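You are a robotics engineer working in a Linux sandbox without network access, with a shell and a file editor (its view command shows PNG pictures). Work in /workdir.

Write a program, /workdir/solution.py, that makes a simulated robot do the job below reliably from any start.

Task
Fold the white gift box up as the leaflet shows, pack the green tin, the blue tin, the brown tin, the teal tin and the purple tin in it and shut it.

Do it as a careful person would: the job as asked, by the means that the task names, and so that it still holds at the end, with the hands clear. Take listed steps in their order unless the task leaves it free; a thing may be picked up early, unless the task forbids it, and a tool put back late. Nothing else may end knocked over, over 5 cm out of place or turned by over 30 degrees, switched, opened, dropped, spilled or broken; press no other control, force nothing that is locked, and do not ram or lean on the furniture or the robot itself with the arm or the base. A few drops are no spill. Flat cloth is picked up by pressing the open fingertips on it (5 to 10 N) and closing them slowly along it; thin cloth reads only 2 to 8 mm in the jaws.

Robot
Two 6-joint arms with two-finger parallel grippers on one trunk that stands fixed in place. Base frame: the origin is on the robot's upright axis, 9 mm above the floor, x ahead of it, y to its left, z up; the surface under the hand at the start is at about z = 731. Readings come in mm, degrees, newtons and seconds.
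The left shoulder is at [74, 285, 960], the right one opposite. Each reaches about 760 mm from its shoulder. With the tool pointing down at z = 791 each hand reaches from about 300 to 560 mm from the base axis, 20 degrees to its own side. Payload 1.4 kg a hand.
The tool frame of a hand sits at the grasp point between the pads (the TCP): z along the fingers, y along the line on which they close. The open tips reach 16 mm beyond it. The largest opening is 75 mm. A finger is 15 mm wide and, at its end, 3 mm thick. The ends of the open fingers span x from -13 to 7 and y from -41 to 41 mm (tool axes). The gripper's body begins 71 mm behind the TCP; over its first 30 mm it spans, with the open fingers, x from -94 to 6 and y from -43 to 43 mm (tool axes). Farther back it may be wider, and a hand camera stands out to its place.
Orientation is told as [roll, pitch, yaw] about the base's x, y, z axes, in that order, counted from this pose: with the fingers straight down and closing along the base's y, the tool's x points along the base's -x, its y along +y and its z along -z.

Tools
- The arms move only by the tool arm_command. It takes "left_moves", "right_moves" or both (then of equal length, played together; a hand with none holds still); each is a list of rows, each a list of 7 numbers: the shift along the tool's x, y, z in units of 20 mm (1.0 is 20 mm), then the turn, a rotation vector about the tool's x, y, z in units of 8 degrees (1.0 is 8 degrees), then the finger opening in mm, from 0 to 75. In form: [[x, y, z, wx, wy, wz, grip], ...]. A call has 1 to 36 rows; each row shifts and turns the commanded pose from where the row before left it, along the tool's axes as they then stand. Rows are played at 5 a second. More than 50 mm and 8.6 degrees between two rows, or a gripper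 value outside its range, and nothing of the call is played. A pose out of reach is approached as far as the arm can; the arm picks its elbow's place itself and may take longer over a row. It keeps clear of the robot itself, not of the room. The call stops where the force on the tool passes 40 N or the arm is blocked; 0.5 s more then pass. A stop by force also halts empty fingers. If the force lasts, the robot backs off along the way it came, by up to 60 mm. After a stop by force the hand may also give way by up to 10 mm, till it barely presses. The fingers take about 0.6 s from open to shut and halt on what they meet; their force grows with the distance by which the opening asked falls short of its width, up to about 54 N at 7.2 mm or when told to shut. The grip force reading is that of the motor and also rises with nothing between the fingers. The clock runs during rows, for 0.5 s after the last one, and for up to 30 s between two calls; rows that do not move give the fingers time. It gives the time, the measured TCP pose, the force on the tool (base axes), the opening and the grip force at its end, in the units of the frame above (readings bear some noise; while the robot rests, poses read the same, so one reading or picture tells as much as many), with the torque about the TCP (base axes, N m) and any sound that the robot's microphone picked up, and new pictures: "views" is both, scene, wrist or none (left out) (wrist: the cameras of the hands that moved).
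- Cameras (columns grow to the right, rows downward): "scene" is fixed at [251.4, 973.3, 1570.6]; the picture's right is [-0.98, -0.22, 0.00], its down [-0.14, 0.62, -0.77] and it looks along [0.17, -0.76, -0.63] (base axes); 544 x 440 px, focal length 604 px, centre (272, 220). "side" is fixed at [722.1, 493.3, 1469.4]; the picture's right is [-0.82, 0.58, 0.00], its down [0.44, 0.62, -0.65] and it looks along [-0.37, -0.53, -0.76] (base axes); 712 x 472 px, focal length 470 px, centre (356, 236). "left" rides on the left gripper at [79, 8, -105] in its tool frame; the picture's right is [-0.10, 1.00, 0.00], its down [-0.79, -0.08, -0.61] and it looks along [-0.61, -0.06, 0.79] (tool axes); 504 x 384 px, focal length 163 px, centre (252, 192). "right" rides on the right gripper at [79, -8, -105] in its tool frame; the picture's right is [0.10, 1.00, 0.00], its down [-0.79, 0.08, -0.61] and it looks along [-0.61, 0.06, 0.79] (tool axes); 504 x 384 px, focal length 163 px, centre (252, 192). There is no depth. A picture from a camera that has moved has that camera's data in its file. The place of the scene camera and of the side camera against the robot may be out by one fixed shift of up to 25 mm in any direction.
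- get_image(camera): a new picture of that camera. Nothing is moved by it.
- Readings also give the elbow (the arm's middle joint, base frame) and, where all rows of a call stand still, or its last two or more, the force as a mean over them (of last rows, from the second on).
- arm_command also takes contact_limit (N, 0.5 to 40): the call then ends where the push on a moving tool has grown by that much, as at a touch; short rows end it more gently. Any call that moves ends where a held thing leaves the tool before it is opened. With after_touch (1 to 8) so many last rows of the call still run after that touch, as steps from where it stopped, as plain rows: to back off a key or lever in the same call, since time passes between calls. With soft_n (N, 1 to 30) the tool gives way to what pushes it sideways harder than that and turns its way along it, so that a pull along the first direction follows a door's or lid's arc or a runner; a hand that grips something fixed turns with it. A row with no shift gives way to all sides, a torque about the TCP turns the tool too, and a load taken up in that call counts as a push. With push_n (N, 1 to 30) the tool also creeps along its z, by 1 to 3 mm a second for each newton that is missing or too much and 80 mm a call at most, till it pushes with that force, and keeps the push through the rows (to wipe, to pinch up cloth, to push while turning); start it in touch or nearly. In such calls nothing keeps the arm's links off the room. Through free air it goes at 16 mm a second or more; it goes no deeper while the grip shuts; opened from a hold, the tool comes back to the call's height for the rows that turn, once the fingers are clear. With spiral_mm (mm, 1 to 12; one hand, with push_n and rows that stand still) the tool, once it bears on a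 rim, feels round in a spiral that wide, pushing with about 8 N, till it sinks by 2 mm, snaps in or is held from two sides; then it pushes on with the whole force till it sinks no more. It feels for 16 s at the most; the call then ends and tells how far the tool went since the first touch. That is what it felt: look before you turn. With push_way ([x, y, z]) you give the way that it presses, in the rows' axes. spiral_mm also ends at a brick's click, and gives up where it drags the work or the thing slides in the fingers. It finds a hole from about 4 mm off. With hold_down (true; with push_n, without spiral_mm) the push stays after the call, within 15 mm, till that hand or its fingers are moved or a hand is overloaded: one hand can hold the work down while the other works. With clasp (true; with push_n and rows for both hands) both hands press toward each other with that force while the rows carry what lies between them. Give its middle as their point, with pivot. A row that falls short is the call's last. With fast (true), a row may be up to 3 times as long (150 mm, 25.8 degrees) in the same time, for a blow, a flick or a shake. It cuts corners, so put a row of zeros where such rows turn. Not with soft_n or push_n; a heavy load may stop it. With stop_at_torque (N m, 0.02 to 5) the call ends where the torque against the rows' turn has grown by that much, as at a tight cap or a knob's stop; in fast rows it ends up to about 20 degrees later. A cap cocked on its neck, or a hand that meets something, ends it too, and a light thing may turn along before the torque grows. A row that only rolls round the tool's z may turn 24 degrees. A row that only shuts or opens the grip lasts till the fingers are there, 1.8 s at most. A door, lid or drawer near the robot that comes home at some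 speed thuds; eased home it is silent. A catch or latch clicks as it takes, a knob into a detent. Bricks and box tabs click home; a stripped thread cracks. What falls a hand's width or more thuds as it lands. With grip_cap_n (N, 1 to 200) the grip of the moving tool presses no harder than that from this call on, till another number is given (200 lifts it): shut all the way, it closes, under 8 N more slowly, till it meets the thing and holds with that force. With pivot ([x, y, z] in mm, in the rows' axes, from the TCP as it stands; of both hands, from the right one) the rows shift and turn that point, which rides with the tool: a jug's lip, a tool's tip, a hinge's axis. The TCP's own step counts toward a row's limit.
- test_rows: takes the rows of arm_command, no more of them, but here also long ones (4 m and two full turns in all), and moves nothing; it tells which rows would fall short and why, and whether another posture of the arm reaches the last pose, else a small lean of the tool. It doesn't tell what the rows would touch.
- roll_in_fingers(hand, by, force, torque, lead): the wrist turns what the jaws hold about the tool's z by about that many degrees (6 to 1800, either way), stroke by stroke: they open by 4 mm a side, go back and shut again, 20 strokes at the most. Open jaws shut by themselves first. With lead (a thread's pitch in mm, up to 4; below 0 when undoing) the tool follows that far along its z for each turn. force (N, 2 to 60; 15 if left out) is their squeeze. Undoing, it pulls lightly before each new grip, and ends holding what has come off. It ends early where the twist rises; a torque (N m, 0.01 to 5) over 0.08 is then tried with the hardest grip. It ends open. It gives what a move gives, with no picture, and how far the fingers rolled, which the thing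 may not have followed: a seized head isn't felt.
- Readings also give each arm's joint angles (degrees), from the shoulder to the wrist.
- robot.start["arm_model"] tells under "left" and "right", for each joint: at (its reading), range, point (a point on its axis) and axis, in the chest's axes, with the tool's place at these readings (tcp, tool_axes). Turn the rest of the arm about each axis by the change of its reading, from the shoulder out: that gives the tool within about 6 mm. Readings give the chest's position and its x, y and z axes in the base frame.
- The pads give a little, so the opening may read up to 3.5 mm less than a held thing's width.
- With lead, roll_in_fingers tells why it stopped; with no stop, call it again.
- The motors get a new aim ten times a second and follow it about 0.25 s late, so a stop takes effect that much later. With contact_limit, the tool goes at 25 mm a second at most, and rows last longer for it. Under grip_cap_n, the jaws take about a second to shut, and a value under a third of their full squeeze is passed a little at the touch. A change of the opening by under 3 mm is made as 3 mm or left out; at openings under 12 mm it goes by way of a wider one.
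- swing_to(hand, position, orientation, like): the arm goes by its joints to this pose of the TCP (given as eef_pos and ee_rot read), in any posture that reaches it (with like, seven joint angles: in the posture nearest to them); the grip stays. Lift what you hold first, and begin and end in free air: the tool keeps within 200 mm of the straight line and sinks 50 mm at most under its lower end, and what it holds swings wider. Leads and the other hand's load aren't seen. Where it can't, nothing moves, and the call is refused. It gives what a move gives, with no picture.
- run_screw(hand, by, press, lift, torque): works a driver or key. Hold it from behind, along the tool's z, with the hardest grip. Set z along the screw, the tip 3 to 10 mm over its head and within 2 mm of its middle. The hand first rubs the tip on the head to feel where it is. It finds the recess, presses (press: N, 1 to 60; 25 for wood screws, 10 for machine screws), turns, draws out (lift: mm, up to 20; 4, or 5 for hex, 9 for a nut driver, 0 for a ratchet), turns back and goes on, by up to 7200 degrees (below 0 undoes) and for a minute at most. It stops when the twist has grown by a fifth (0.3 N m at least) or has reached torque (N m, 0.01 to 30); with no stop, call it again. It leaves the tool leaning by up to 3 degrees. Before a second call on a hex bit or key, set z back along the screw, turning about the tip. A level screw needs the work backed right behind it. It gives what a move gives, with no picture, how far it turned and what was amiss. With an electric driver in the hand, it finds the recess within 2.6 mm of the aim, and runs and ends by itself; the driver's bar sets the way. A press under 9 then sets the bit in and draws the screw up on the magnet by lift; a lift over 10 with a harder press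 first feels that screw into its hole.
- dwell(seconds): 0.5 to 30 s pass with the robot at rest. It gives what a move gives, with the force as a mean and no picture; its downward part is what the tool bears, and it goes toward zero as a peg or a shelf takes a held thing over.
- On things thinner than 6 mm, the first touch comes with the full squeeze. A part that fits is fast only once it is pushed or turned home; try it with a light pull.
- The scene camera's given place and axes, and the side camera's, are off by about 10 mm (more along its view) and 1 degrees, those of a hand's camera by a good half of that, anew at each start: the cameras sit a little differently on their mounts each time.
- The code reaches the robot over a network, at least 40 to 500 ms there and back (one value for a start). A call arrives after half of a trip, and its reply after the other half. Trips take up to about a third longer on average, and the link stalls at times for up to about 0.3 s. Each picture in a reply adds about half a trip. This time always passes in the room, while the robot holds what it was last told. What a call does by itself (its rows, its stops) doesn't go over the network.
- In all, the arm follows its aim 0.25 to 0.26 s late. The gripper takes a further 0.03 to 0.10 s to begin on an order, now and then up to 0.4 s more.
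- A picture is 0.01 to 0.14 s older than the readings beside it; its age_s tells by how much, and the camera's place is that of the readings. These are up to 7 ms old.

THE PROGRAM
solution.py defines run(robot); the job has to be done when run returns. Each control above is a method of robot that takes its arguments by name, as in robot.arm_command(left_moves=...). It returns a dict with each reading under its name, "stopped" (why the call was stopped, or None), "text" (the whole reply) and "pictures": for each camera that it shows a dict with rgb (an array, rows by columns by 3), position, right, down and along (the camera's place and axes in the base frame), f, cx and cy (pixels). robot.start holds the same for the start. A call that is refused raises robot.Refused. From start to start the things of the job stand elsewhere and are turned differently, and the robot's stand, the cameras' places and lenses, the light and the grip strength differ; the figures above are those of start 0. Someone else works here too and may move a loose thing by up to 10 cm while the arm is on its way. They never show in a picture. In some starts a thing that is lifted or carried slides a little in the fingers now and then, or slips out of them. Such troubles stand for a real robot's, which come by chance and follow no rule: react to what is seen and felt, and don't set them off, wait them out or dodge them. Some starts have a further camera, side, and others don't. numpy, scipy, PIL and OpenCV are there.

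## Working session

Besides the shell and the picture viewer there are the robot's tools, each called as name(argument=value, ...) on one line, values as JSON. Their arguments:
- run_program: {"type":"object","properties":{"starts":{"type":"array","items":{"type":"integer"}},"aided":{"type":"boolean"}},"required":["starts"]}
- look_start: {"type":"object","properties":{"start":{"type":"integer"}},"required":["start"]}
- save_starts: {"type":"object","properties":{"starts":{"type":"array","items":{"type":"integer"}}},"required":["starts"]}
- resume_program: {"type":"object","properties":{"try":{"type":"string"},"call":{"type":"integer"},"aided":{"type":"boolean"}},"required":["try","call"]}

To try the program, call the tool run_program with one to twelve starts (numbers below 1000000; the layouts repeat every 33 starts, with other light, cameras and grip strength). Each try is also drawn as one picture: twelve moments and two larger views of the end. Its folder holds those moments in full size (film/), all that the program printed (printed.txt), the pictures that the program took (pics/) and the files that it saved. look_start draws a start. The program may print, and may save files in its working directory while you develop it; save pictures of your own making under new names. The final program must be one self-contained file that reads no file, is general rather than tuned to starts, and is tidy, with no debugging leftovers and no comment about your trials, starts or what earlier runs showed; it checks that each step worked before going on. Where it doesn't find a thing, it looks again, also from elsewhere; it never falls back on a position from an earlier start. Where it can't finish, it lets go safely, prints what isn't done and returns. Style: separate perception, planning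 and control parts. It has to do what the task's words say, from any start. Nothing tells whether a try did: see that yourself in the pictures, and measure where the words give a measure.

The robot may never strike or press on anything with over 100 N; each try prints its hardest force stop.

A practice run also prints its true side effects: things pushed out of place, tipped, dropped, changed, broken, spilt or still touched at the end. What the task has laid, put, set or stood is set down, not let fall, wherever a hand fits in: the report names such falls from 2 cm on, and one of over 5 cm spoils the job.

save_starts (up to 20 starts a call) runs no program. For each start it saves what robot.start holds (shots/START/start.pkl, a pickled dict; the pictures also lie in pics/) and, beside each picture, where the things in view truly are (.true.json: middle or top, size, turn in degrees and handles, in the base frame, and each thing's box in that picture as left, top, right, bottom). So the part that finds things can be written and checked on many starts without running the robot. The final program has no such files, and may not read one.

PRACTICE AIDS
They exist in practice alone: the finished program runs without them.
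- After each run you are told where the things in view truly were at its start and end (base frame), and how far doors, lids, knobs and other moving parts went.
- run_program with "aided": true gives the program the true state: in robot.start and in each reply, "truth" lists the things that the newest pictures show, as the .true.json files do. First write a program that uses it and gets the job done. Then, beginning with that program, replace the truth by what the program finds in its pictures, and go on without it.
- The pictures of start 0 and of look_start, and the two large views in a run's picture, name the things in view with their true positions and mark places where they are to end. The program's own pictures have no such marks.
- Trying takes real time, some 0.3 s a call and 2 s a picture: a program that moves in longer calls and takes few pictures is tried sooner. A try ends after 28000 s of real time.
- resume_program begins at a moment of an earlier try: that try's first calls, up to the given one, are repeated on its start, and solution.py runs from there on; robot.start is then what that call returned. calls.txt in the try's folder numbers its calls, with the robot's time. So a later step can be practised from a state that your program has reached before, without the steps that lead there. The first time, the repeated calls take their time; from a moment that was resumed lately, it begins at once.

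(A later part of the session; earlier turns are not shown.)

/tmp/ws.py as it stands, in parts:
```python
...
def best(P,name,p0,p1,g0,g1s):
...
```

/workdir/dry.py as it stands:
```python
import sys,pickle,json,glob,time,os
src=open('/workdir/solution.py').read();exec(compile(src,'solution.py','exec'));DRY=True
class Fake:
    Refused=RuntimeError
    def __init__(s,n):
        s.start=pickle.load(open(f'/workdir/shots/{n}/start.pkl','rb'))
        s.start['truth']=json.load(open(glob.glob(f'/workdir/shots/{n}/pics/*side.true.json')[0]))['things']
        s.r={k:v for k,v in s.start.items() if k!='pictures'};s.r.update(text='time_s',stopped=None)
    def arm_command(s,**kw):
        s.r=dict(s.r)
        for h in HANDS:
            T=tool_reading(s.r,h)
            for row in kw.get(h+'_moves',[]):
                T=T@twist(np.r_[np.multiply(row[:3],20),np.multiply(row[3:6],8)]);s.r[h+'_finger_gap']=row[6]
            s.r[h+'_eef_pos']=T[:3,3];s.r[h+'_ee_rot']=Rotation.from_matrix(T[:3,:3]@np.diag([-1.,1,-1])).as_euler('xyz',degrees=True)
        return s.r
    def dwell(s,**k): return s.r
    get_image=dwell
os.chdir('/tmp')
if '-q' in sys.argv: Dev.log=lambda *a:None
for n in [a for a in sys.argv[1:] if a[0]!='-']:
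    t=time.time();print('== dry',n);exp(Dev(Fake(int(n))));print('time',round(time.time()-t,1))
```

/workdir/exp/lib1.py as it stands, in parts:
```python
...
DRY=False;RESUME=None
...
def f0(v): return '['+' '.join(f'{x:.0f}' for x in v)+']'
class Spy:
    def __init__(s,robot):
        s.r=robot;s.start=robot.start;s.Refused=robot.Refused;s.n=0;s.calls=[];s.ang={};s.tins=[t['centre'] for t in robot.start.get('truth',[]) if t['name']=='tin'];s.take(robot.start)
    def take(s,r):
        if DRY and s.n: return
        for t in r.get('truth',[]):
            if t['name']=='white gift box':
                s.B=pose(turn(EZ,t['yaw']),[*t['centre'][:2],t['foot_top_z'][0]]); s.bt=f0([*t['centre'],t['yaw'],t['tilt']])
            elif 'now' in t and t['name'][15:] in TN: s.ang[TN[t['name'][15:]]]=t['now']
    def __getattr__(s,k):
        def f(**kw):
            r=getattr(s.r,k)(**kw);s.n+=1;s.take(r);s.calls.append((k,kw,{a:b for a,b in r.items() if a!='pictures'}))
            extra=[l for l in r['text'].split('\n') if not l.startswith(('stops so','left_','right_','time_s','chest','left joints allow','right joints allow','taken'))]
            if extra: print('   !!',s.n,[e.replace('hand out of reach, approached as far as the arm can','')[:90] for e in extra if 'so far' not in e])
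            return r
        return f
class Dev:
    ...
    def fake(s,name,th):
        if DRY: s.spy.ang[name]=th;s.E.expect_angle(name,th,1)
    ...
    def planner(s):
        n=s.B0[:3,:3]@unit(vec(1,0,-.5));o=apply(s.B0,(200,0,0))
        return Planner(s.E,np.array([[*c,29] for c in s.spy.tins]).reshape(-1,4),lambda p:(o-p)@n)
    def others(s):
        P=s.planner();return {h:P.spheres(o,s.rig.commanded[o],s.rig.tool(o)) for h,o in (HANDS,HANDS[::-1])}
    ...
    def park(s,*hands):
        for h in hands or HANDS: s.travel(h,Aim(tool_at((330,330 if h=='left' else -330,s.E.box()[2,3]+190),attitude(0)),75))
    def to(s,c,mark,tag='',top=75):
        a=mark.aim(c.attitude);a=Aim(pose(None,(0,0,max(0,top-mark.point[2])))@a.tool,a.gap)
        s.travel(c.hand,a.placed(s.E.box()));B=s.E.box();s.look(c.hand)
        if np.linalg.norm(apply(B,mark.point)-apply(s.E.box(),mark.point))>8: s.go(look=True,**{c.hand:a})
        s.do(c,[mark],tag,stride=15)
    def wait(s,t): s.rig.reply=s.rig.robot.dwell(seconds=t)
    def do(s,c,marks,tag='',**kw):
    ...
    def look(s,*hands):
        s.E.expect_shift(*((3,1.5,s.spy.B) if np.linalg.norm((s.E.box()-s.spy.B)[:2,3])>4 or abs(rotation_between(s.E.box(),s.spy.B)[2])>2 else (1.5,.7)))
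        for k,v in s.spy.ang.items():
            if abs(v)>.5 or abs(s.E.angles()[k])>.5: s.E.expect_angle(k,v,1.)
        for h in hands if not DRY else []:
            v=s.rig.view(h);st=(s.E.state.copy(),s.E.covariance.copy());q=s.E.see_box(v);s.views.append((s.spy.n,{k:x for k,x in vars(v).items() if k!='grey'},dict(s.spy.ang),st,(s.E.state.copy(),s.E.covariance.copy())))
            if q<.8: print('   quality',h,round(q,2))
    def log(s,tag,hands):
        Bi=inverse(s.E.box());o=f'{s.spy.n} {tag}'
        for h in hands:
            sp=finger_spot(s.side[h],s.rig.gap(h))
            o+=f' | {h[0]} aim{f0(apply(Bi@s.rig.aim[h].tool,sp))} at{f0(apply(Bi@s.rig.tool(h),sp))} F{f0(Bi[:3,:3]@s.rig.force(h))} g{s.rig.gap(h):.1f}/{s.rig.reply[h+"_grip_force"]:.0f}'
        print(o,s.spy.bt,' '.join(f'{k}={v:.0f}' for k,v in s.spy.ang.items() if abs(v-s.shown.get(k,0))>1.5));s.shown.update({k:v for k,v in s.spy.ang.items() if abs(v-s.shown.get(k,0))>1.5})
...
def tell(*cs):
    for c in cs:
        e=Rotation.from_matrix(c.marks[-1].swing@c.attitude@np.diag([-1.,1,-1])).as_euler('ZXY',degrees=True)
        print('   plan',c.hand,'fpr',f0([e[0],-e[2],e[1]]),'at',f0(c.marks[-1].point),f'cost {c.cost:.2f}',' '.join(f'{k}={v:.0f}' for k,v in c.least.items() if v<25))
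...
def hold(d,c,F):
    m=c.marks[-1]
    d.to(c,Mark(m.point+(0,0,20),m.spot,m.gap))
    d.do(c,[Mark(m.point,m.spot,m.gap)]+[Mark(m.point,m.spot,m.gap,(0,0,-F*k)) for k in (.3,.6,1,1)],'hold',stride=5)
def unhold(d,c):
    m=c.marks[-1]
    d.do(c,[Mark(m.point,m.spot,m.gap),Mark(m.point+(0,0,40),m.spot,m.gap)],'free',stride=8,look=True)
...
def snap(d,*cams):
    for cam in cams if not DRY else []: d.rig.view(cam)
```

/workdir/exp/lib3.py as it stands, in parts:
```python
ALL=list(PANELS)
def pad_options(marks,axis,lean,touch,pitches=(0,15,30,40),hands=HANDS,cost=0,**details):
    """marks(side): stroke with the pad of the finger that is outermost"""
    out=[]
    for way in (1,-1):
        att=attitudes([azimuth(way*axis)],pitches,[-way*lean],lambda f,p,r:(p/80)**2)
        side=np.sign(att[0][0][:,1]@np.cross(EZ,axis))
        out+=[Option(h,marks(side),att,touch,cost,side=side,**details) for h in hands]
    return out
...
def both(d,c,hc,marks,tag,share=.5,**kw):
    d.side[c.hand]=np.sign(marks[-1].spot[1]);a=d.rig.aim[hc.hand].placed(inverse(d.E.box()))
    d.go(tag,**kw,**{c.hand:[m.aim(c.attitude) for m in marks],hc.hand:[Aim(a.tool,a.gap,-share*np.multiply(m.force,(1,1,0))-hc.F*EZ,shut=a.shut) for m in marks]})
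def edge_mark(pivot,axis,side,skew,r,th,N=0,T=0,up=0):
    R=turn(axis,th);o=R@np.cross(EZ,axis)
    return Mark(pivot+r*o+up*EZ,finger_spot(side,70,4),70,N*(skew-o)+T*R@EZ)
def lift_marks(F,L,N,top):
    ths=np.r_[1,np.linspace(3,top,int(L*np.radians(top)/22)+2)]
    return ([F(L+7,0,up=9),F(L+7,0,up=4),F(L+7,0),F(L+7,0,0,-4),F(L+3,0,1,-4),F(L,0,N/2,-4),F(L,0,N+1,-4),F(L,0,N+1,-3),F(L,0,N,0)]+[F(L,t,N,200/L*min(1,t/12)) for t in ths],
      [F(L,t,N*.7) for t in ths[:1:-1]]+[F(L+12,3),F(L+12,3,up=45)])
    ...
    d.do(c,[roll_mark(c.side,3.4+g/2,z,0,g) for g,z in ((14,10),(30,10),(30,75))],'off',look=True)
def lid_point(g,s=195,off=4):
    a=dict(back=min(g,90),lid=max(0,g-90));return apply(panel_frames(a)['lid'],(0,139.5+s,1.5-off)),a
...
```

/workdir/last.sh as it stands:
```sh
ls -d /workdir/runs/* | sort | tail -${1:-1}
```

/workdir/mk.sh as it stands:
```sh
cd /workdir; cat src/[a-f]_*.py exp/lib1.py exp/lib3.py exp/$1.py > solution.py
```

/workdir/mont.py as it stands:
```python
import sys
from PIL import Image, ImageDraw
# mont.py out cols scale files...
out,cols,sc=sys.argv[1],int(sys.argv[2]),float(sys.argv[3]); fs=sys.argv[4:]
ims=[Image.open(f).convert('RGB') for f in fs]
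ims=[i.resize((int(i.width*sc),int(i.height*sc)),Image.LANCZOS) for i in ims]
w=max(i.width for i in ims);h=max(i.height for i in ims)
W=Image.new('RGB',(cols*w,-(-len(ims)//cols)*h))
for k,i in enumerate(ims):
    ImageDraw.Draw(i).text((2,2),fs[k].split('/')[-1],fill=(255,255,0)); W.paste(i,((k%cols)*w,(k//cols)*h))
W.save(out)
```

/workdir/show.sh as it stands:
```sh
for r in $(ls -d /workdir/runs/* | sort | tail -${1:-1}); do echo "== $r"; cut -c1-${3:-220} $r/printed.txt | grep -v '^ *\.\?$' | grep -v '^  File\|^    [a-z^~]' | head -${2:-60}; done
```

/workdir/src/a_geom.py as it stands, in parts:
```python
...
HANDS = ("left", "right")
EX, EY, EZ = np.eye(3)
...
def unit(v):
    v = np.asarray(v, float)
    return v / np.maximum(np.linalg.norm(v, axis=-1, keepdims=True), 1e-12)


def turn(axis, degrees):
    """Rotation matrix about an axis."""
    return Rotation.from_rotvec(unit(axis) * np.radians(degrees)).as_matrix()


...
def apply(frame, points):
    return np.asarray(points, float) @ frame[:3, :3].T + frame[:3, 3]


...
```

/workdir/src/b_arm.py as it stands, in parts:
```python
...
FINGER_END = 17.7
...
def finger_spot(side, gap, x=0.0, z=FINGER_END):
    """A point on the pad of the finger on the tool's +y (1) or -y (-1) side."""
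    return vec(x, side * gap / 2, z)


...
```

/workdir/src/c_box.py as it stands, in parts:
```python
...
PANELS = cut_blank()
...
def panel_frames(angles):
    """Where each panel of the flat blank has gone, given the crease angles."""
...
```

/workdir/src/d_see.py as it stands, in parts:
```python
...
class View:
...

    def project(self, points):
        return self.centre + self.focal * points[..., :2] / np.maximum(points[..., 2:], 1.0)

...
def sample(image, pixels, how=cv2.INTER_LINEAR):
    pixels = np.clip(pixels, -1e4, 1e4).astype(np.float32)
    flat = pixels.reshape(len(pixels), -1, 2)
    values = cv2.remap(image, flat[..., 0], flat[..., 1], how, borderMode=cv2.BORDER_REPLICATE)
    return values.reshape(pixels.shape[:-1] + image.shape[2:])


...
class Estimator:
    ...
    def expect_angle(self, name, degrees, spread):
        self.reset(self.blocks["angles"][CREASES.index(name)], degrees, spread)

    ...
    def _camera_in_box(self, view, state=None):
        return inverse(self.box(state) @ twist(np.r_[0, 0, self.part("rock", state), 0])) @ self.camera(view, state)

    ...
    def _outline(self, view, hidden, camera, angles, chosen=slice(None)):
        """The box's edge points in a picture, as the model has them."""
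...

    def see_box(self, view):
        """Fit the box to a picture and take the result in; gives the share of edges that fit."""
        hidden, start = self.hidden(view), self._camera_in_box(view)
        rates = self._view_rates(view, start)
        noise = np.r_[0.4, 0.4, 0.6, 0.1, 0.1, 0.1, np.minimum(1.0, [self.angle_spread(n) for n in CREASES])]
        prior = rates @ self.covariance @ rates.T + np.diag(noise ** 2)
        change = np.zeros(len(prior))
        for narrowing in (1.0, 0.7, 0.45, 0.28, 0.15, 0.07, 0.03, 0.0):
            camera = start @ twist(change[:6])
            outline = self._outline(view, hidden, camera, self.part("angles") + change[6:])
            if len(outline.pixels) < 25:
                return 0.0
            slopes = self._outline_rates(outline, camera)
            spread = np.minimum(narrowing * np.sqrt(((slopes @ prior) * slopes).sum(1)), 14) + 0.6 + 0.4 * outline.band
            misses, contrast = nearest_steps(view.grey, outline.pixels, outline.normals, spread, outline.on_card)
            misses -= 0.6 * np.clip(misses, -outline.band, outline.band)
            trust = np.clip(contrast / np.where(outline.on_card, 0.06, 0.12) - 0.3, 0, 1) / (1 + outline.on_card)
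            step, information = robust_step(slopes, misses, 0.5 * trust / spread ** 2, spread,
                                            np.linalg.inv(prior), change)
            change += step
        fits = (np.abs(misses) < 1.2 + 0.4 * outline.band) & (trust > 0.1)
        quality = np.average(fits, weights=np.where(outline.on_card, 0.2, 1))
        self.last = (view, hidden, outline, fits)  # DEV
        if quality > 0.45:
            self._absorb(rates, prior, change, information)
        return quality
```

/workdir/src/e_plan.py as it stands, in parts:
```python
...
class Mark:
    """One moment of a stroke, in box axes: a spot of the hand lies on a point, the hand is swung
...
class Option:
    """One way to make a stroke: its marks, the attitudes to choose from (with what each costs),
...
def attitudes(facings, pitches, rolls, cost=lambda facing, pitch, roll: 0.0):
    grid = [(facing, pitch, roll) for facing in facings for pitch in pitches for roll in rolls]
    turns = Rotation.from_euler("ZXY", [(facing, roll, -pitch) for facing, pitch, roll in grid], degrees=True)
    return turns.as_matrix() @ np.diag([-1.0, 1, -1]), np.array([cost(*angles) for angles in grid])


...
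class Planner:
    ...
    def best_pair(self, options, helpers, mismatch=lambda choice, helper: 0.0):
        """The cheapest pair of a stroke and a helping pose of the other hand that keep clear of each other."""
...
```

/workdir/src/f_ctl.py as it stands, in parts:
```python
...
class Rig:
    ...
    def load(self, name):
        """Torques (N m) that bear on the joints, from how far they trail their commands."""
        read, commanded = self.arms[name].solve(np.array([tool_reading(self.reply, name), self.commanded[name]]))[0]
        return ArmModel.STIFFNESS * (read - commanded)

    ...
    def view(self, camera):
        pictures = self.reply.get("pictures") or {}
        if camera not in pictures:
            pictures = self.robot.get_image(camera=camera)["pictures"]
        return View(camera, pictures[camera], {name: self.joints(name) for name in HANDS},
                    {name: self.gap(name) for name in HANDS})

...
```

View /workdir/v/m.png

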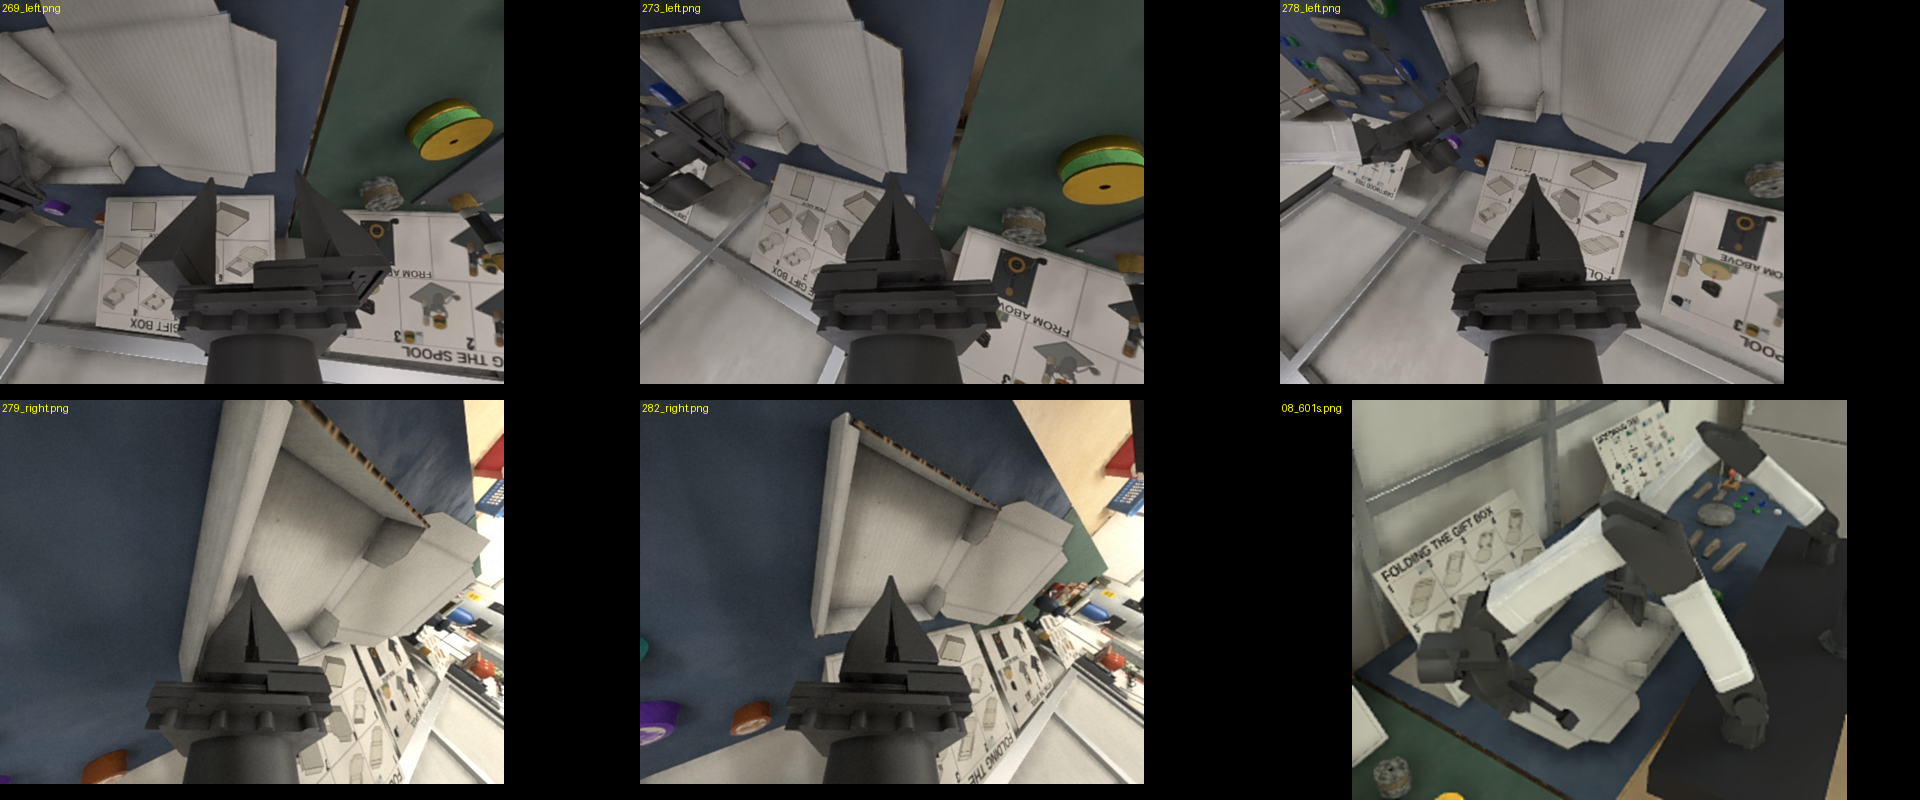

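```bash
cd /workdir && python3 - <<'E'
s=open('exp/lib3.py').read()
s=s[:s.index('def lid_point')]
s+='''def tray_holds(angles,F=25,cost=lambda p:(p[1]/120)**2,xs=(-45,0,45),ys=(-45,-20,10)):
    att=attitudes(range(-90,121,30),(0,20,35),(-25,-12,0,12,25),lambda f,p,r:(p/80)**2+(r/60)**2)
    return [Option(h,[Mark((x,y,3),(2,0,FINGER_END),0,(0,0,-F),angles=a) for a in angles],att,['floor'],cost((x,y)),F=F) for h in HANDS for x in xs for y in ys]
def flap_mark(side,b,l,lean,lap,gap,F=(0,0),shut=False,x=0):
    a=dict(back=b,lid=l);e=apply(panel_frames(a)['lid'],(x,358,0));R=turn(EX,-lean);ch=unit((e-(x,96.5,0)))
    return Mark(e,finger_spot(side,gap,2,FINGER_END-lap),gap,F[0]*ch+F[1]*np.cross(EX,ch),R,a,shut=shut)
def back(d,N=3.5):
    pn=PANELS['back'];H=pn.hinge*(1,1,0);L=261.5
    def marks(side):
        F=lambda *a,**k:edge_mark(H,pn.axis,side,0,*a,**k);G=lambda *a,**k:flap_mark(side,*a,**k)
        up=lift_marks(F,L,N,27)[0]
        for m in up: m.swing=turn(EX,-6)
        over=[G(14,l,np.interp(l,(18,40),(6,30)),np.interp(l,(22,46),(2,26)),np.interp(l,(30,46),(70,30)),(-np.interp(l,(18,34),(N,0)),1)) for l in np.linspace(20,46,9)]
        shut=[G(14,46,30,26,g,(0,1)) for g in (20,10,3)]+[G(14,46,30,26,3,(0,1),True)]*2
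        pull=[G(b,l,90-b-l+b/9,26,3,(T,1),True) for b,l,T in [(14,40,1.5),(15,34,3)]+[(b,28,4) for b in np.linspace(18,92,14)]]
        rel=[G(b,l,90-b-l,26,3,(0,0),True) for b,l in zip(np.linspace(85,54,7),np.linspace(28,19,7))]+[G(54,19,17,26,30),G(54,19,17,-30,30)]
        rel[-2].spot[1]=rel[-1].spot[1]=0
        return up,over,shut,pull,rel
    opts=[]
    for f,side in ((0,1),(180,-1)):
        up,over,shut,pull,rel=marks(side)
        opts+=[Option(h,[up[3],up[8],over[-1],pull[8],pull[-1]],attitudes([f],(0,15,30),(0,),lambda f,p,r:(p/80)**2),ALL,side=side) for h in HANDS]
    c,hc=d.planner().best_pair(opts,tray_holds([dict(back=90,lid=28)]));tell(c,hc)
    hold(d,hc);up,over,shut,pull,rel=marks(c.side)
    d.to(c,up[0])
    for ms,tag in ((up,'up'),(over,'over'),(shut,'shut'),(pull[:6],'pull'),(pull[6:],'pull')): both(d,c,hc,ms,'');d.see(tag,c.hand)
    d.wait(10);both(d,c,hc,rel,'');d.fake('back',53);d.fake('lid',19);d.see('rel',c.hand);d.look(c.hand)
    return c,hc
'''
open('exp/lib3.py','w').write(s)
s=open('exp/lib1.py').read()
s=s.replace("    def wait(s,t)","    def see(s,tag,*hands): snap(s,*s.cams);s.log(tag,hands)\n    cams=('scene',)\n    def wait(s,t)")
open('exp/lib1.py','w').write(s)
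E
./mk.sh e22 && time python3 dry.py -q 5; python3 - <<'E'
import pickle
st,calls=pickle.load(open('/workdir/runs/046_start5/calls.pkl','rb'))
print(list(st['pictures']))
for k,kw,r in calls[-14:]: print(k,kw.get('camera'),[t['name'].replace('white gift box','') for t in r.get('truth',[]) if 'box' in t['name']])
E
```

```text
== dry 5
   plan left fpr [-0 30 20] at [0 -13 234] cost 0.20 reach=17 box=22 other arm=6
   plan right fpr [90 35 -25] at [0 -20 3] cost 0.48 box=11
CKPT back 221
time 0.5
['scene', 'right', 'left', 'side']
get_image left ['', ' inside', ' inner wall', ' front wall', ' wall top', ' right front ear', ' left front ear', ' lid flap', ' right side', ' left side', ' lid']
get_image right ['', ' inside', ' inner wall', ' front wall', ' wall top', ' right front ear', ' left front ear', ' lid flap', ' right side', ' left side', ' lid']
arm_command None ['', ' inside', ' inner wall', ' front wall', ' wall top', ' right front ear', ' left front ear', ' lid flap', ' right side', ' left side', ' right back ear']
get_image left ['', ' inside', ' inner wall', ' front wall', ' wall top', ' right front ear', ' left front ear', ' lid flap', ' right side', ' left side', ' right back ear']
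arm_command None ['', ' inside', ' inner wall', ' lid flap', ' front wall', ' wall top', ' right front ear', ' left front ear', ' right side', ' left side', ' lid']
arm_command None ['', ' inside', ' inner wall', ' front wall', ' wall top', ' right front ear', ' left front ear', ' right side', ' left side', ' right back ear', ' left back ear']
dwell None ['', ' inside', ' inner wall', ' front wall', ' wall top', ' right front ear', ' left front ear', ' right side', ' left side', ' right back ear', ' left back ear']
arm_command None ['', ' inside', ' inner wall', ' front wall', ' wall top', ' right front ear', ' left front ear', ' right side', ' left side', ' right back ear', ' left back ear']
get_image left ['', ' inside', ' inner wall', ' front wall', ' wall top', ' right front ear', ' left front ear', ' right side', ' left side', ' right back ear', ' left back ear']
get_image right ['', ' inside', ' inner wall', ' front wall', ' wall top', ' right front ear', ' left front ear', ' right side', ' left side', ' right back ear', ' left back ear']
arm_command None ['', ' inside', ' inner wall', ' front wall', ' wall top', ' right front ear', ' left front ear', ' right side', ' left side', ' lid flap', ' right back ear']
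arm_command None ['', ' inside', ' wall top', ' inner wall', ' front wall', ' left front ear', ' right front ear', ' left side', ' right side', ' lid flap', ' left lid wing']
get_image right ['', ' inside', ' wall top', ' inner wall', ' front wall', ' left front ear', ' right front ear', ' left side', ' right side', ' lid flap', ' left lid wing']
arm_command None ['', ' inside', ' lid flap', ' left lid wing', ' lid', ' right lid wing', ' left back ear']
real	0m0.899s
user	0m0.941s
sys	0m0.081s
```

```bash
cd /workdir && python3 - <<'E'
s=open('src/d_see.py').read()
s=s.replace('''    def see_box(self, view):''','''    def rate_angles(self, view, trials):
        """How well a picture bears out each trial, a dict of angles for some of the creases."""
        hidden, camera, angles = self.hidden(view), self._camera_in_box(view), self.angles()
        moving = [self.edges.names.index(name) for name in trials[0]]
        chosen = self.edges.carries[self.edges.panel][:, moving].any(1)
        scores = []
        for trial in trials:
            outline = self._outline(view, hidden, camera, {**angles, **trial}.values(), chosen)
            strength = view.edge_strength(outline.pixels, outline.normals, 2)
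            scores.append(np.sum((strength - 0.4) * np.where(outline.crease, 0.4, 1)))
        return np.array(scores)

    def see_box(self, view):''')
s=s.replace('''    def project(self, points):''','''        self.slopes = np.dstack(np.gradient(np.log(self.grey + 15))[::-1])

    def edge_strength(self, pixels, normals, reach):
        """0 to 1: how plainly an edge with that normal runs within `reach` of each pixel."""
        if not len(pixels):
            return np.zeros(0)
        offsets = np.arange(-reach - 1, reach + 2)
        slopes = sample(self.slopes, pixels[:, None] + offsets[:, None] * normals[:, None])
        across = np.abs((slopes * normals[:, None]).sum(-1))
        along = np.abs((slopes * (normals[:, None, ::-1] * (1, -1))).sum(-1))
        plain = np.maximum(0, across - 2 * along) ** 2
        return (plain / (plain + 0.02 ** 2) * (1 - 0.5 * (offsets / (reach + 1)) ** 2)).max(1)

    def project(self, points):''').replace("0.7)\n\n        self.slopes","0.7)\n        self.slopes")
open('src/d_see.py','w').write(s)
s=open('exp/lib1.py').read()
s=s.replace("            if abs(v)>.5 or abs(s.E.angles()[k])>.5: s.E.expect_angle(k,v,1.)","            if k not in OWN and (abs(v)>.5 or abs(s.E.angles()[k])>.5): s.E.expect_angle(k,v,1.)")
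s=s.replace("class Spy:","OWN=('back','lid','wing+','wing-','flap')\nclass Spy:")
s=s.replace("    def wait(s,t)","""    def measure(s,cams,trials):
        if DRY: return
        vs=[s.rig.view(c) for c in cams];t=time.time();sc=sum(s.E.rate_angles(v,trials) for v in vs);b=trials[sc.argmax()]
        for k,v in b.items(): s.E.expect_angle(k,v,3.)
        for v in vs:
            st=(s.E.state.copy(),s.E.covariance.copy());q=s.E.see_box(v);s.views.append((s.spy.n,{k:x for k,x in vars(v).items() if k not in('grey','slopes')},dict(s.spy.ang),st,(s.E.state.copy(),s.E.covariance.copy())))
        print('   meas',' '.join(f'{k}={v:.0f}>{s.E.angles()[k]:.1f}' for k,v in b.items()),f'sc {sc.max():.0f} q {q:.2f} t {time.time()-t:.1f}')
    def lidm(s,cams,b,l,r=18):
        s.fake('back',b);s.fake('lid',l);s.measure(cams,[dict(back=x,lid=g-x) for x in np.arange(max(0,b-2*r),min(96,b+2*r),5) for g in np.arange(b+l-r,b+l+r,1.5)])
    def onem(s,cams,name,a,r=60): s.fake(name,a);s.measure(cams,[{name:x} for x in np.arange(a-r,a+r,3)])
    def wait(s,t)""").replace("if k!='grey'","if k not in('grey','slopes')")
open('exp/lib1.py','w').write(s)
s=open('exp/lib3.py').read()
s=s.replace("d.fake('back',53);d.fake('lid',19);d.see('rel',c.hand);d.look(c.hand)\n    return c,hc","d.park(c.hand);d.lidm(HANDS,50,20);d.see('rel',c.hand);unhold(d,hc);d.park(hc.hand)")
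open('exp/lib3.py','w').write(s)
E
sed -i 's/tool_at((330,330 if h==.left. else -330,s.E.box()\[2,3\]+190)/tool_at((330,380 if h=="left" else -330,s.E.box()[2,3]+(230 if h=="left" else 190))/; s/cams=(.scene.,)/cams=("side",)/' exp/lib1.py; ./mk.sh e22 && python3 dry.py -q 5
```

```text
== dry 5
   plan left fpr [-0 30 20] at [0 -13 234] cost 0.20 reach=17 box=22 other arm=6
   plan right fpr [90 35 -25] at [0 -20 3] cost 0.48 box=11
CKPT back 225
time 0.7
```

resume_program(try="045_start5", call=209, aided=true)

```text
start 5: the program ran to its end; ended at 630 s after 26 calls; force stops 0; side effects: none; picture: runs/047_start5/film.png
truly, at the start (base frame, mm): white gift box middle [378.0, 47.0, 739.0], turned -2.0 degrees; tin middle [264.0, -175.0, 750.0], turned 125.0 degrees; white gift box inside top [378.0, 49.0, 740.0], turned -2.0 degrees; tin middle [385.0, -234.0, 750.0], turned 14.0 degrees; tin middle [685.0, -129.0, 750.0], turned 140.0 degrees; tin middle [490.0, -208.0, 750.0], turned -169.0 degrees; tin middle [610.0, -216.0, 750.0], turned -102.0 degrees; white gift box left side middle [265.0, 51.0, 739.0], turned to 0.0 degrees (shut 90.0, open 0.0); white gift box left front ear middle [262.0, -69.0, 739.0], turned to 0.0 degrees (shut 90.0, open 0.0); white gift box left back ear middle [269.0, 169.0, 739.0], turned to 0.0 degrees (shut 90.0, open 0.0); white gift box front wall middle [375.0, -71.0, 739.0], turned to -0.0 degrees (shut 90.0, open 0.0); white gift box inner wall middle [373.0, -120.0, 739.0], turned to 0.0 degrees (shut 90.0, open 0.0); white gift box wall top middle [374.0, -96.0, 739.0], turned to 0.0 degrees (shut 90.0, open 0.0); white gift box back wall middle [382.0, 166.0, 739.0], turned to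 -0.0 degrees (shut 90.0, open 0.0); white gift box right side middle [491.0, 44.0, 739.0], turned to 0.0 degrees (shut 90.0, open 0.0); driftwood stick middle [289.0, -392.0, 746.0], turned -97.0 degrees
truly, at the end (base frame, mm): white gift box middle [381.0, 53.0, 739.0], turned -2.0 degrees; tin middle [264.0, -175.0, 750.0], turned 125.0 degrees; white gift box inside top [381.0, 55.0, 740.0], turned -2.0 degrees; tin middle [385.0, -234.0, 750.0], turned 14.0 degrees; tin middle [685.0, -129.0, 750.0], turned 140.0 degrees; tin middle [490.0, -208.0, 750.0], turned -169.0 degrees; tin middle [610.0, -216.0, 750.0], turned -102.0 degrees; driftwood stick middle [289.0, -392.0, 746.0], turned -97.0 degrees; driftwood stick middle [347.0, -411.0, 746.0], turned -96.0 degrees; driftwood stick middle [409.0, -390.0, 746.0], turned -92.0 degrees; white gift box lid flap middle [392.0, 392.0, 755.0], turned to 1.1 degrees (shut 90.0, open 0.0); white gift box left lid wing middle [285.0, 290.0, 746.0], turned to 1.2 degrees (shut 90.0, open 0.0); driftwood stick middle [467.0, -428.0, 746.0], turned -100.0 degrees; white gift box lid middle [388.0, 284.0, 746.0], turned to 4.6 degrees (shut 90.0, open 0.0); driftwood stick middle [528.0, -412.0, 746.0], turned -93.0 degrees; white gift box right lid wing middle [492.0, 284.0, 746.0], turned to 1.2 degrees (shut 90.0, open 0.0)
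truly, parts that move: white gift box left side turns from 90 (shut) to 0 (open) degrees: 0 at the start, 0 to 89.7 on the way, 89.7 at the end; white gift box left front ear turns from 90 (shut) to 0 (open) degrees: 0 at the start, 0 to 89.5 on the way, 89.5 at the end; white gift box left back ear turns from 90 (shut) to 0 (open) degrees: 0 at the start, 0 to 76.4 on the way, 76.4 at the end; white gift box front wall turns from 90 (shut) to 0 (open) degrees: -0 at the start, -0 to 89.3 on the way, 89.3 at the end; white gift box inner wall turns from 90 (shut) to 0 (open) degrees: 0 at the start, 0 to 86.6 on the way, 86.6 at the end; white gift box wall top turns from 90 (shut) to 0 (open) degrees: 0 at the start, 0 to 92.5 on the way, 92.4 at the end; white gift box back wall turns from 90 (shut) to 0 (open) degrees: -0 at the start, -0.1 to 12.9 on the way, -0 at the end; white gift box right side turns from 90 (shut) to 0 (open) degrees: 0 at the start, 0 to 89.7 on the way, 89.7 at the end
                                                                                                                                                                                                                                                                                                                                                                                                                                                                                                                                                                                                                                                                                                                                                                                                                                                                                                                                                                                                                                                                                                                                                                                                                                                                                                                                                                                                                                          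                                                                                                                                                                                                                                                                                                                                                                                                                                                                                                                                                                                                                                                                                                                                                                                                                                                                                                                                                                                                                                                                                                                                                        .
```

```bash
cd /workdir && ./show.sh 1; python3 mont.py v/m.png 3 0.8 $(ls $(./last.sh)/pics/*side.png | tail -6)
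```

```text
== /workdir/runs/047_start5
   plan left fpr [-0 30 20] at [0 -13 234] cost 0.20 reach=17 box=22 other arm=6
   plan right fpr [90 35 -25] at [0 -20 3] cost 0.48 box=11
213 hold | r aim[-0 -18 4] at[-3 -17 3] F[-1 -0 26] g0.0/44 [380 53 739 -2 0] 
218 up | l aim[3 330 121] at[2 329 119] F[4 4 -7] g70.3/2 [380 53 739 -2 0] back=13 lid=16 flap=2
220 over | l aim[15 238 182] at[14 234 184] F[2 -1 -3] g30.4/0 [380 53 739 -2 0] back=0 lid=4
222 shut | l aim[15 237 182] at[15 232 185] F[2 -1 -3] g0.0/43 [380 53 739 -2 0] 
224 pull | l aim[15 220 203] at[27 218 216] F[4 -2 -5] g0.0/44 [380 53 739 -2 0] 
226 pull | l aim[15 -7 214] at[17 -25 217] F[2 0 -1] g0.0/43 [380 53 739 -2 0] 
   meas back=84>84.1 lid=-11>-12.9 sc 2 q 0.50 t 0.6
232 rel | l aim[-66 326 229] at[-66 323 230] F[-0 0 -3] g74.9/0 [380 53 739 -2 0] 
   quality right 0.72
CKPT back 235
```

View /workdir/v/m.png

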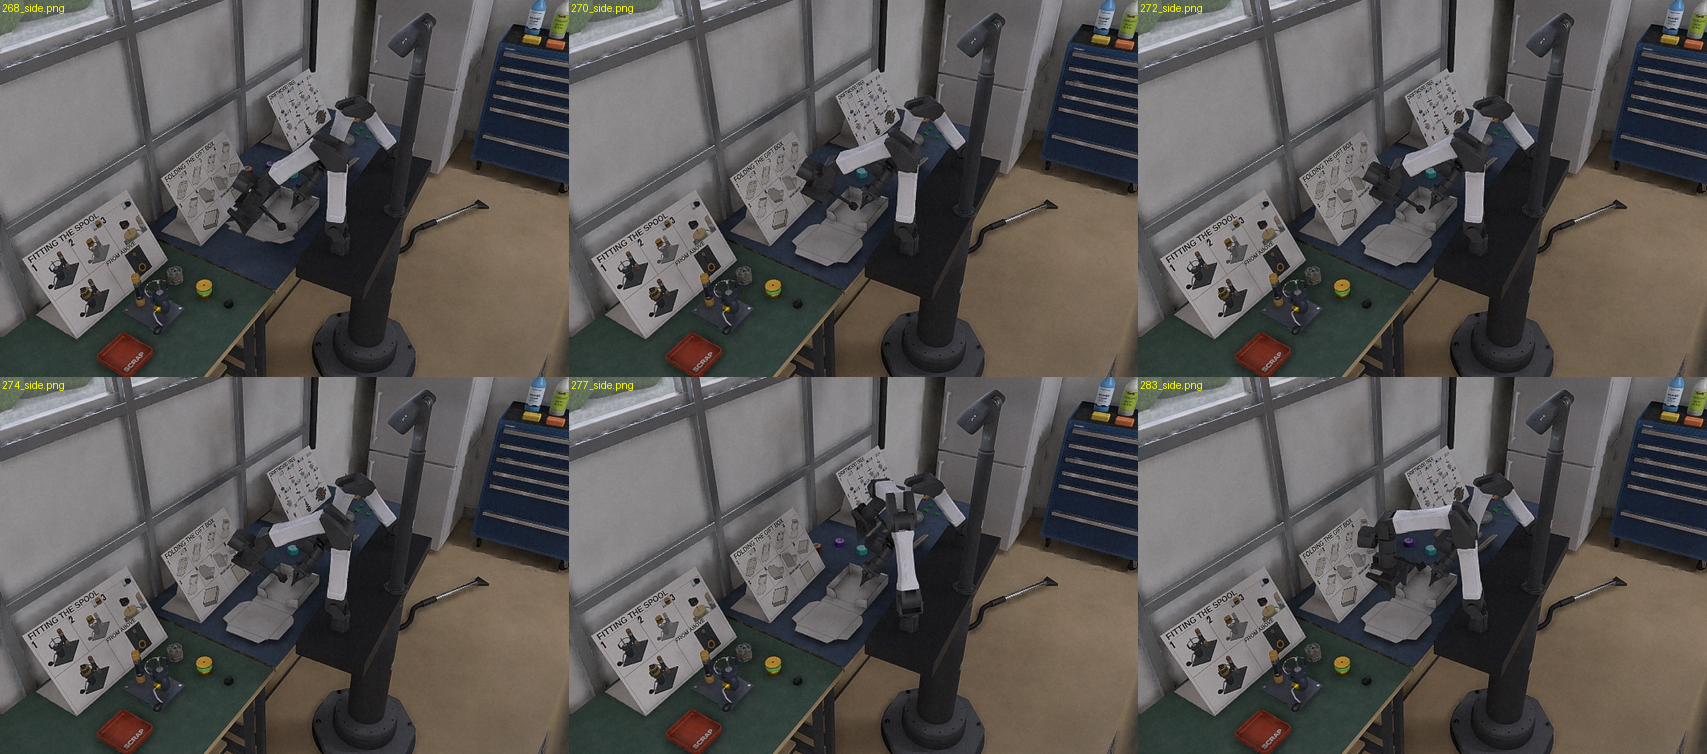

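```bash
cd /workdir && python3 - <<'E'
s=open('exp/lib3.py').read()
s=s[:s.index('def back(d')]
s+='''def back(d,N=3.5):
    pn=PANELS['back'];H=pn.hinge*(1,1,0);L=261.5
    def marks(side,l0):
        G=lambda *a,**k:flap_mark(side,*a,**k)
        near=[G(0,l0,45,-35,60),G(0,l0,45,28,60)]
        near[0].spot[1]-=side*22;near[1].spot[1]-=side*8
        over=[G(b,l,45,28,g,(0,1)) for b,l,g in [(0,l0,60),(7,l0+7,60),(13,l0+14,50),(13,max(l0+16,32),30)]]
        shut=[G(13,32,45,28,g,(0,1)) for g in (20,10,3)]+[G(13,32,45,28,3,(0,1),True)]*2
        pull=[G(b,l,90-b-l+b/9,28,3,(T,1),True) for b,l,T in [(14,31,2),(16,30,3)]+[(b,28,4) for b in np.linspace(20,92,14)]]
        rel=[G(b,l,90-b-l,28,3,(0,0),True) for b,l in zip(np.linspace(85,54,7),np.linspace(28,15,7))]+[G(54,15,21,28,30),G(54,15,21,-30,30)]
        rel[-2].spot[1]=rel[-1].spot[1]=0
        return near,over,shut,pull,rel
    opts=[]
    for f,side in ((0,1),(180,-1)):
        near,over,shut,pull,rel=marks(side,10)
        opts+=[Option(h,[*near,over[-1],pull[8],pull[-1]],attitudes([f],(0,15,30),(0,),lambda f,p,r:(p/80)**2),ALL,side=side) for h in HANDS]
    c,hc=d.planner().best_pair(opts,tray_holds([dict(back=90,lid=28)]));tell(c,hc)
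    hold(d,hc)
    e=d.planner().best(pad_options(lambda side:[edge_mark(H,pn.axis,side,0,*a) for a in ((L+7,0,0,-4),(L,0,N,-4),(L,42,N))],pn.axis,6,ALL,hands=[c.hand]),d.others())
    F=lambda *a,**k:edge_mark(H,pn.axis,e.side,0,*a,**k)
    d.to(e,F(L+7,0,up=18));up,down=lift_marks(F,L,N,42)
    both(d,e,hc,up,'up');d.wait(4);both(d,e,hc,down[:-1]+[F(L+15,3,up=90)],'down');d.fake('lid',10)
    d.measure([c.hand],[dict(back=0,lid=l) for l in np.arange(0,30,1.)])
    near,over,shut,pull,rel=marks(c.side,d.E.angles()['lid']+1.2*d.E.angles()['back'])
    d.to(c,near[0],top=100)
    for ms,tag in ((near[1:]+over,'over'),(shut,'shut'),(pull[:6],'pull'),(pull[6:],'pull')): both(d,c,hc,ms,'',stride=15);d.see(tag,c.hand)
    d.wait(10);both(d,c,hc,rel,'');d.E.expect_angle('back',53,9);d.E.expect_angle('lid',15,9);d.park(c.hand);d.lidm(HANDS,50,15,25);d.see('rel',c.hand);unhold(d,hc);d.park(hc.hand)
'''
open('exp/lib3.py','w').write(s)
E
./mk.sh e22 && python3 dry.py -q 5
```

```text
== dry 5
   plan left fpr [-0 30 20] at [0 -13 234] cost 0.20 reach=18 box=20 other arm=6
   plan right fpr [90 35 -25] at [0 -20 3] cost 0.48 box=11
CKPT back 229
time 0.8
```

resume_program(try="045_start5", call=209, aided=true)

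```text
start 5: the program ran to its end; ended at 650 s after 31 calls; force stops 0; side effects: none; picture: runs/048_start5/film.png
truly, at the start (base frame, mm): white gift box middle [378.0, 47.0, 739.0], turned -2.0 degrees; tin middle [264.0, -175.0, 750.0], turned 125.0 degrees; white gift box inside top [378.0, 49.0, 740.0], turned -2.0 degrees; tin middle [385.0, -234.0, 750.0], turned 14.0 degrees; tin middle [685.0, -129.0, 750.0], turned 140.0 degrees; tin middle [490.0, -208.0, 750.0], turned -169.0 degrees; tin middle [610.0, -216.0, 750.0], turned -102.0 degrees; white gift box left side middle [265.0, 51.0, 739.0], turned to 0.0 degrees (shut 90.0, open 0.0); white gift box left front ear middle [262.0, -69.0, 739.0], turned to 0.0 degrees (shut 90.0, open 0.0); white gift box left back ear middle [269.0, 169.0, 739.0], turned to 0.0 degrees (shut 90.0, open 0.0); white gift box front wall middle [375.0, -71.0, 739.0], turned to -0.0 degrees (shut 90.0, open 0.0); white gift box inner wall middle [373.0, -120.0, 739.0], turned to 0.0 degrees (shut 90.0, open 0.0); white gift box wall top middle [374.0, -96.0, 739.0], turned to 0.0 degrees (shut 90.0, open 0.0); white gift box back wall middle [382.0, 166.0, 739.0], turned to -0.0 degrees (shut 90.0, open 0.0); white gift box right side middle [491.0, 44.0, 739.0], turned to 0.0 degrees (shut 90.0, open 0.0); driftwood stick middle [289.0, -392.0, 746.0], turned -97.0 degrees
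truly, at the end (base frame, mm): white gift box middle [380.0, 54.0, 739.0], turned -2.0 degrees; tin middle [264.0, -175.0, 750.0], turned 125.0 degrees; white gift box inside top [380.0, 56.0, 740.0], turned -2.0 degrees; tin middle [385.0, -234.0, 750.0], turned 14.0 degrees; tin middle [685.0, -129.0, 750.0], turned 140.0 degrees; tin middle [490.0, -208.0, 750.0], turned -169.0 degrees; tin middle [610.0, -216.0, 750.0], turned -102.0 degrees; white gift box lid flap middle [386.0, 274.0, 945.0], turned to -0.6 degrees (shut 90.0, open 0.0); white gift box left lid wing middle [281.0, 228.0, 852.0], turned to 1.3 degrees (shut 90.0, open 0.0); driftwood stick middle [289.0, -392.0, 746.0], turned -97.0 degrees; white gift box lid middle [384.0, 225.0, 849.0], turned to 20.2 degrees (shut 90.0, open 0.0); driftwood stick middle [347.0, -411.0, 746.0], turned -96.0 degrees; driftwood stick middle [409.0, -390.0, 746.0], turned -92.0 degrees; driftwood stick middle [467.0, -428.0, 746.0], turned -100.0 degrees; white gift box right lid wing middle [488.0, 223.0, 852.0], turned to 1.2 degrees (shut 90.0, open 0.0); driftwood stick middle [528.0, -412.0, 746.0], turned -93.0 degrees
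truly, parts that move: white gift box left side turns from 90 (shut) to 0 (open) degrees: 0 at the start, 0 to 89.7 on the way, 88.6 at the end; white gift box left front ear turns from 90 (shut) to 0 (open) degrees: 0 at the start, 0 to 89.5 on the way, 89.5 at the end; white gift box left back ear turns from 90 (shut) to 0 (open) degrees: 0 at the start, 0 to 89.5 on the way, 84.4 at the end; white gift box front wall turns from 90 (shut) to 0 (open) degrees: -0 at the start, -0 to 89.4 on the way, 89.4 at the end; white gift box inner wall turns from 90 (shut) to 0 (open) degrees: 0 at the start, 0 to 96 on the way, 96 at the end; white gift box wall top turns from 90 (shut) to 0 (open) degrees: 0 at the start, 0 to 92.5 on the way, 83 at the end; white gift box back wall turns from 90 (shut) to 0 (open) degrees: -0 at the start, -0.1 to 89.1 on the way, 42.4 at the end; white gift box right side turns from 90 (shut) to 0 (open) degrees: 0 at the start, 0 to 89.7 on the way, 88.6 at the end
                                                                                                                                                                                                                                                                                                                                                                                                                                                                                                                                                                                                                                                                                                                                                                                                                                                                                                                                                                                                                                                                                                                                                                                                                                                                                                                                                                                                                                              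                                                                                                                                                                                                                                                                                                                                                                                                                                                                                                                                                                                                                                                                                                                                                                                                                                                                                                                                                                                                                                                                                                                                                    .
```

```bash
cd /workdir && ./show.sh 1; python3 mont.py v/m.png 3 0.8 $(ls $(./last.sh)/pics/*side.png | tail -5) $(ls $(./last.sh)/pics/*left.png | tail -1)
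```

```text
== /workdir/runs/048_start5
   plan left fpr [-0 30 20] at [0 -13 234] cost 0.20 reach=18 box=20 other arm=6
   plan right fpr [90 35 -25] at [0 -20 3] cost 0.48 box=11
213 hold | r aim[-0 -18 4] at[-3 -17 3] F[-0 -0 26] g0.0/44 [380 53 739 -2 0] 
217 up | l aim[4 291 176] at[6 283 175] F[2 2 -6] g70.3/1 [380 53 739 -2 0] back=13 lid=35 flap=2
219 down | l aim[4 373 106] at[2 370 107] F[1 0 -6] g70.0/0 [380 53 739 -2 0] back=0 lid=10
   meas back=0>0.5 lid=9>9.3 sc 51 q 0.93 t 0.1
225 over | l aim[16 278 148] at[15 276 149] F[2 -0 -2] g30.4/0 [380 53 739 -2 0] back=12 lid=34
227 shut | l aim[16 277 149] at[15 275 149] F[2 -1 -3] g2.0/56 [380 53 739 -2 0] lid=35 flap=-1
229 pull | l aim[16 214 204] at[15 215 194] F[5 -3 -13] g2.0/56 [380 53 739 -2 0] back ear-=78 inner=91 rim=88 back=21 lid=46 flap=-4
231 pull | l aim[16 -6 212] at[16 0 210] F[1 4 -3] g2.0/56 [379 54 739 -1 0] back ear-=89 inner=96 rim=83 back=89 lid=33 flap=-10 back ear+=89
   meas back=30>34.2 lid=30>29.0 sc 41 q 0.42 t 1.2
237 rel | l aim[-66 328 228] at[-64 325 228] F[0 0 -1] g74.9/0 [379 54 739 -2 0] back ear-=84 back=43 lid=20 flap=-1 back ear+=84
   quality right 0.7
CKPT back 240
```

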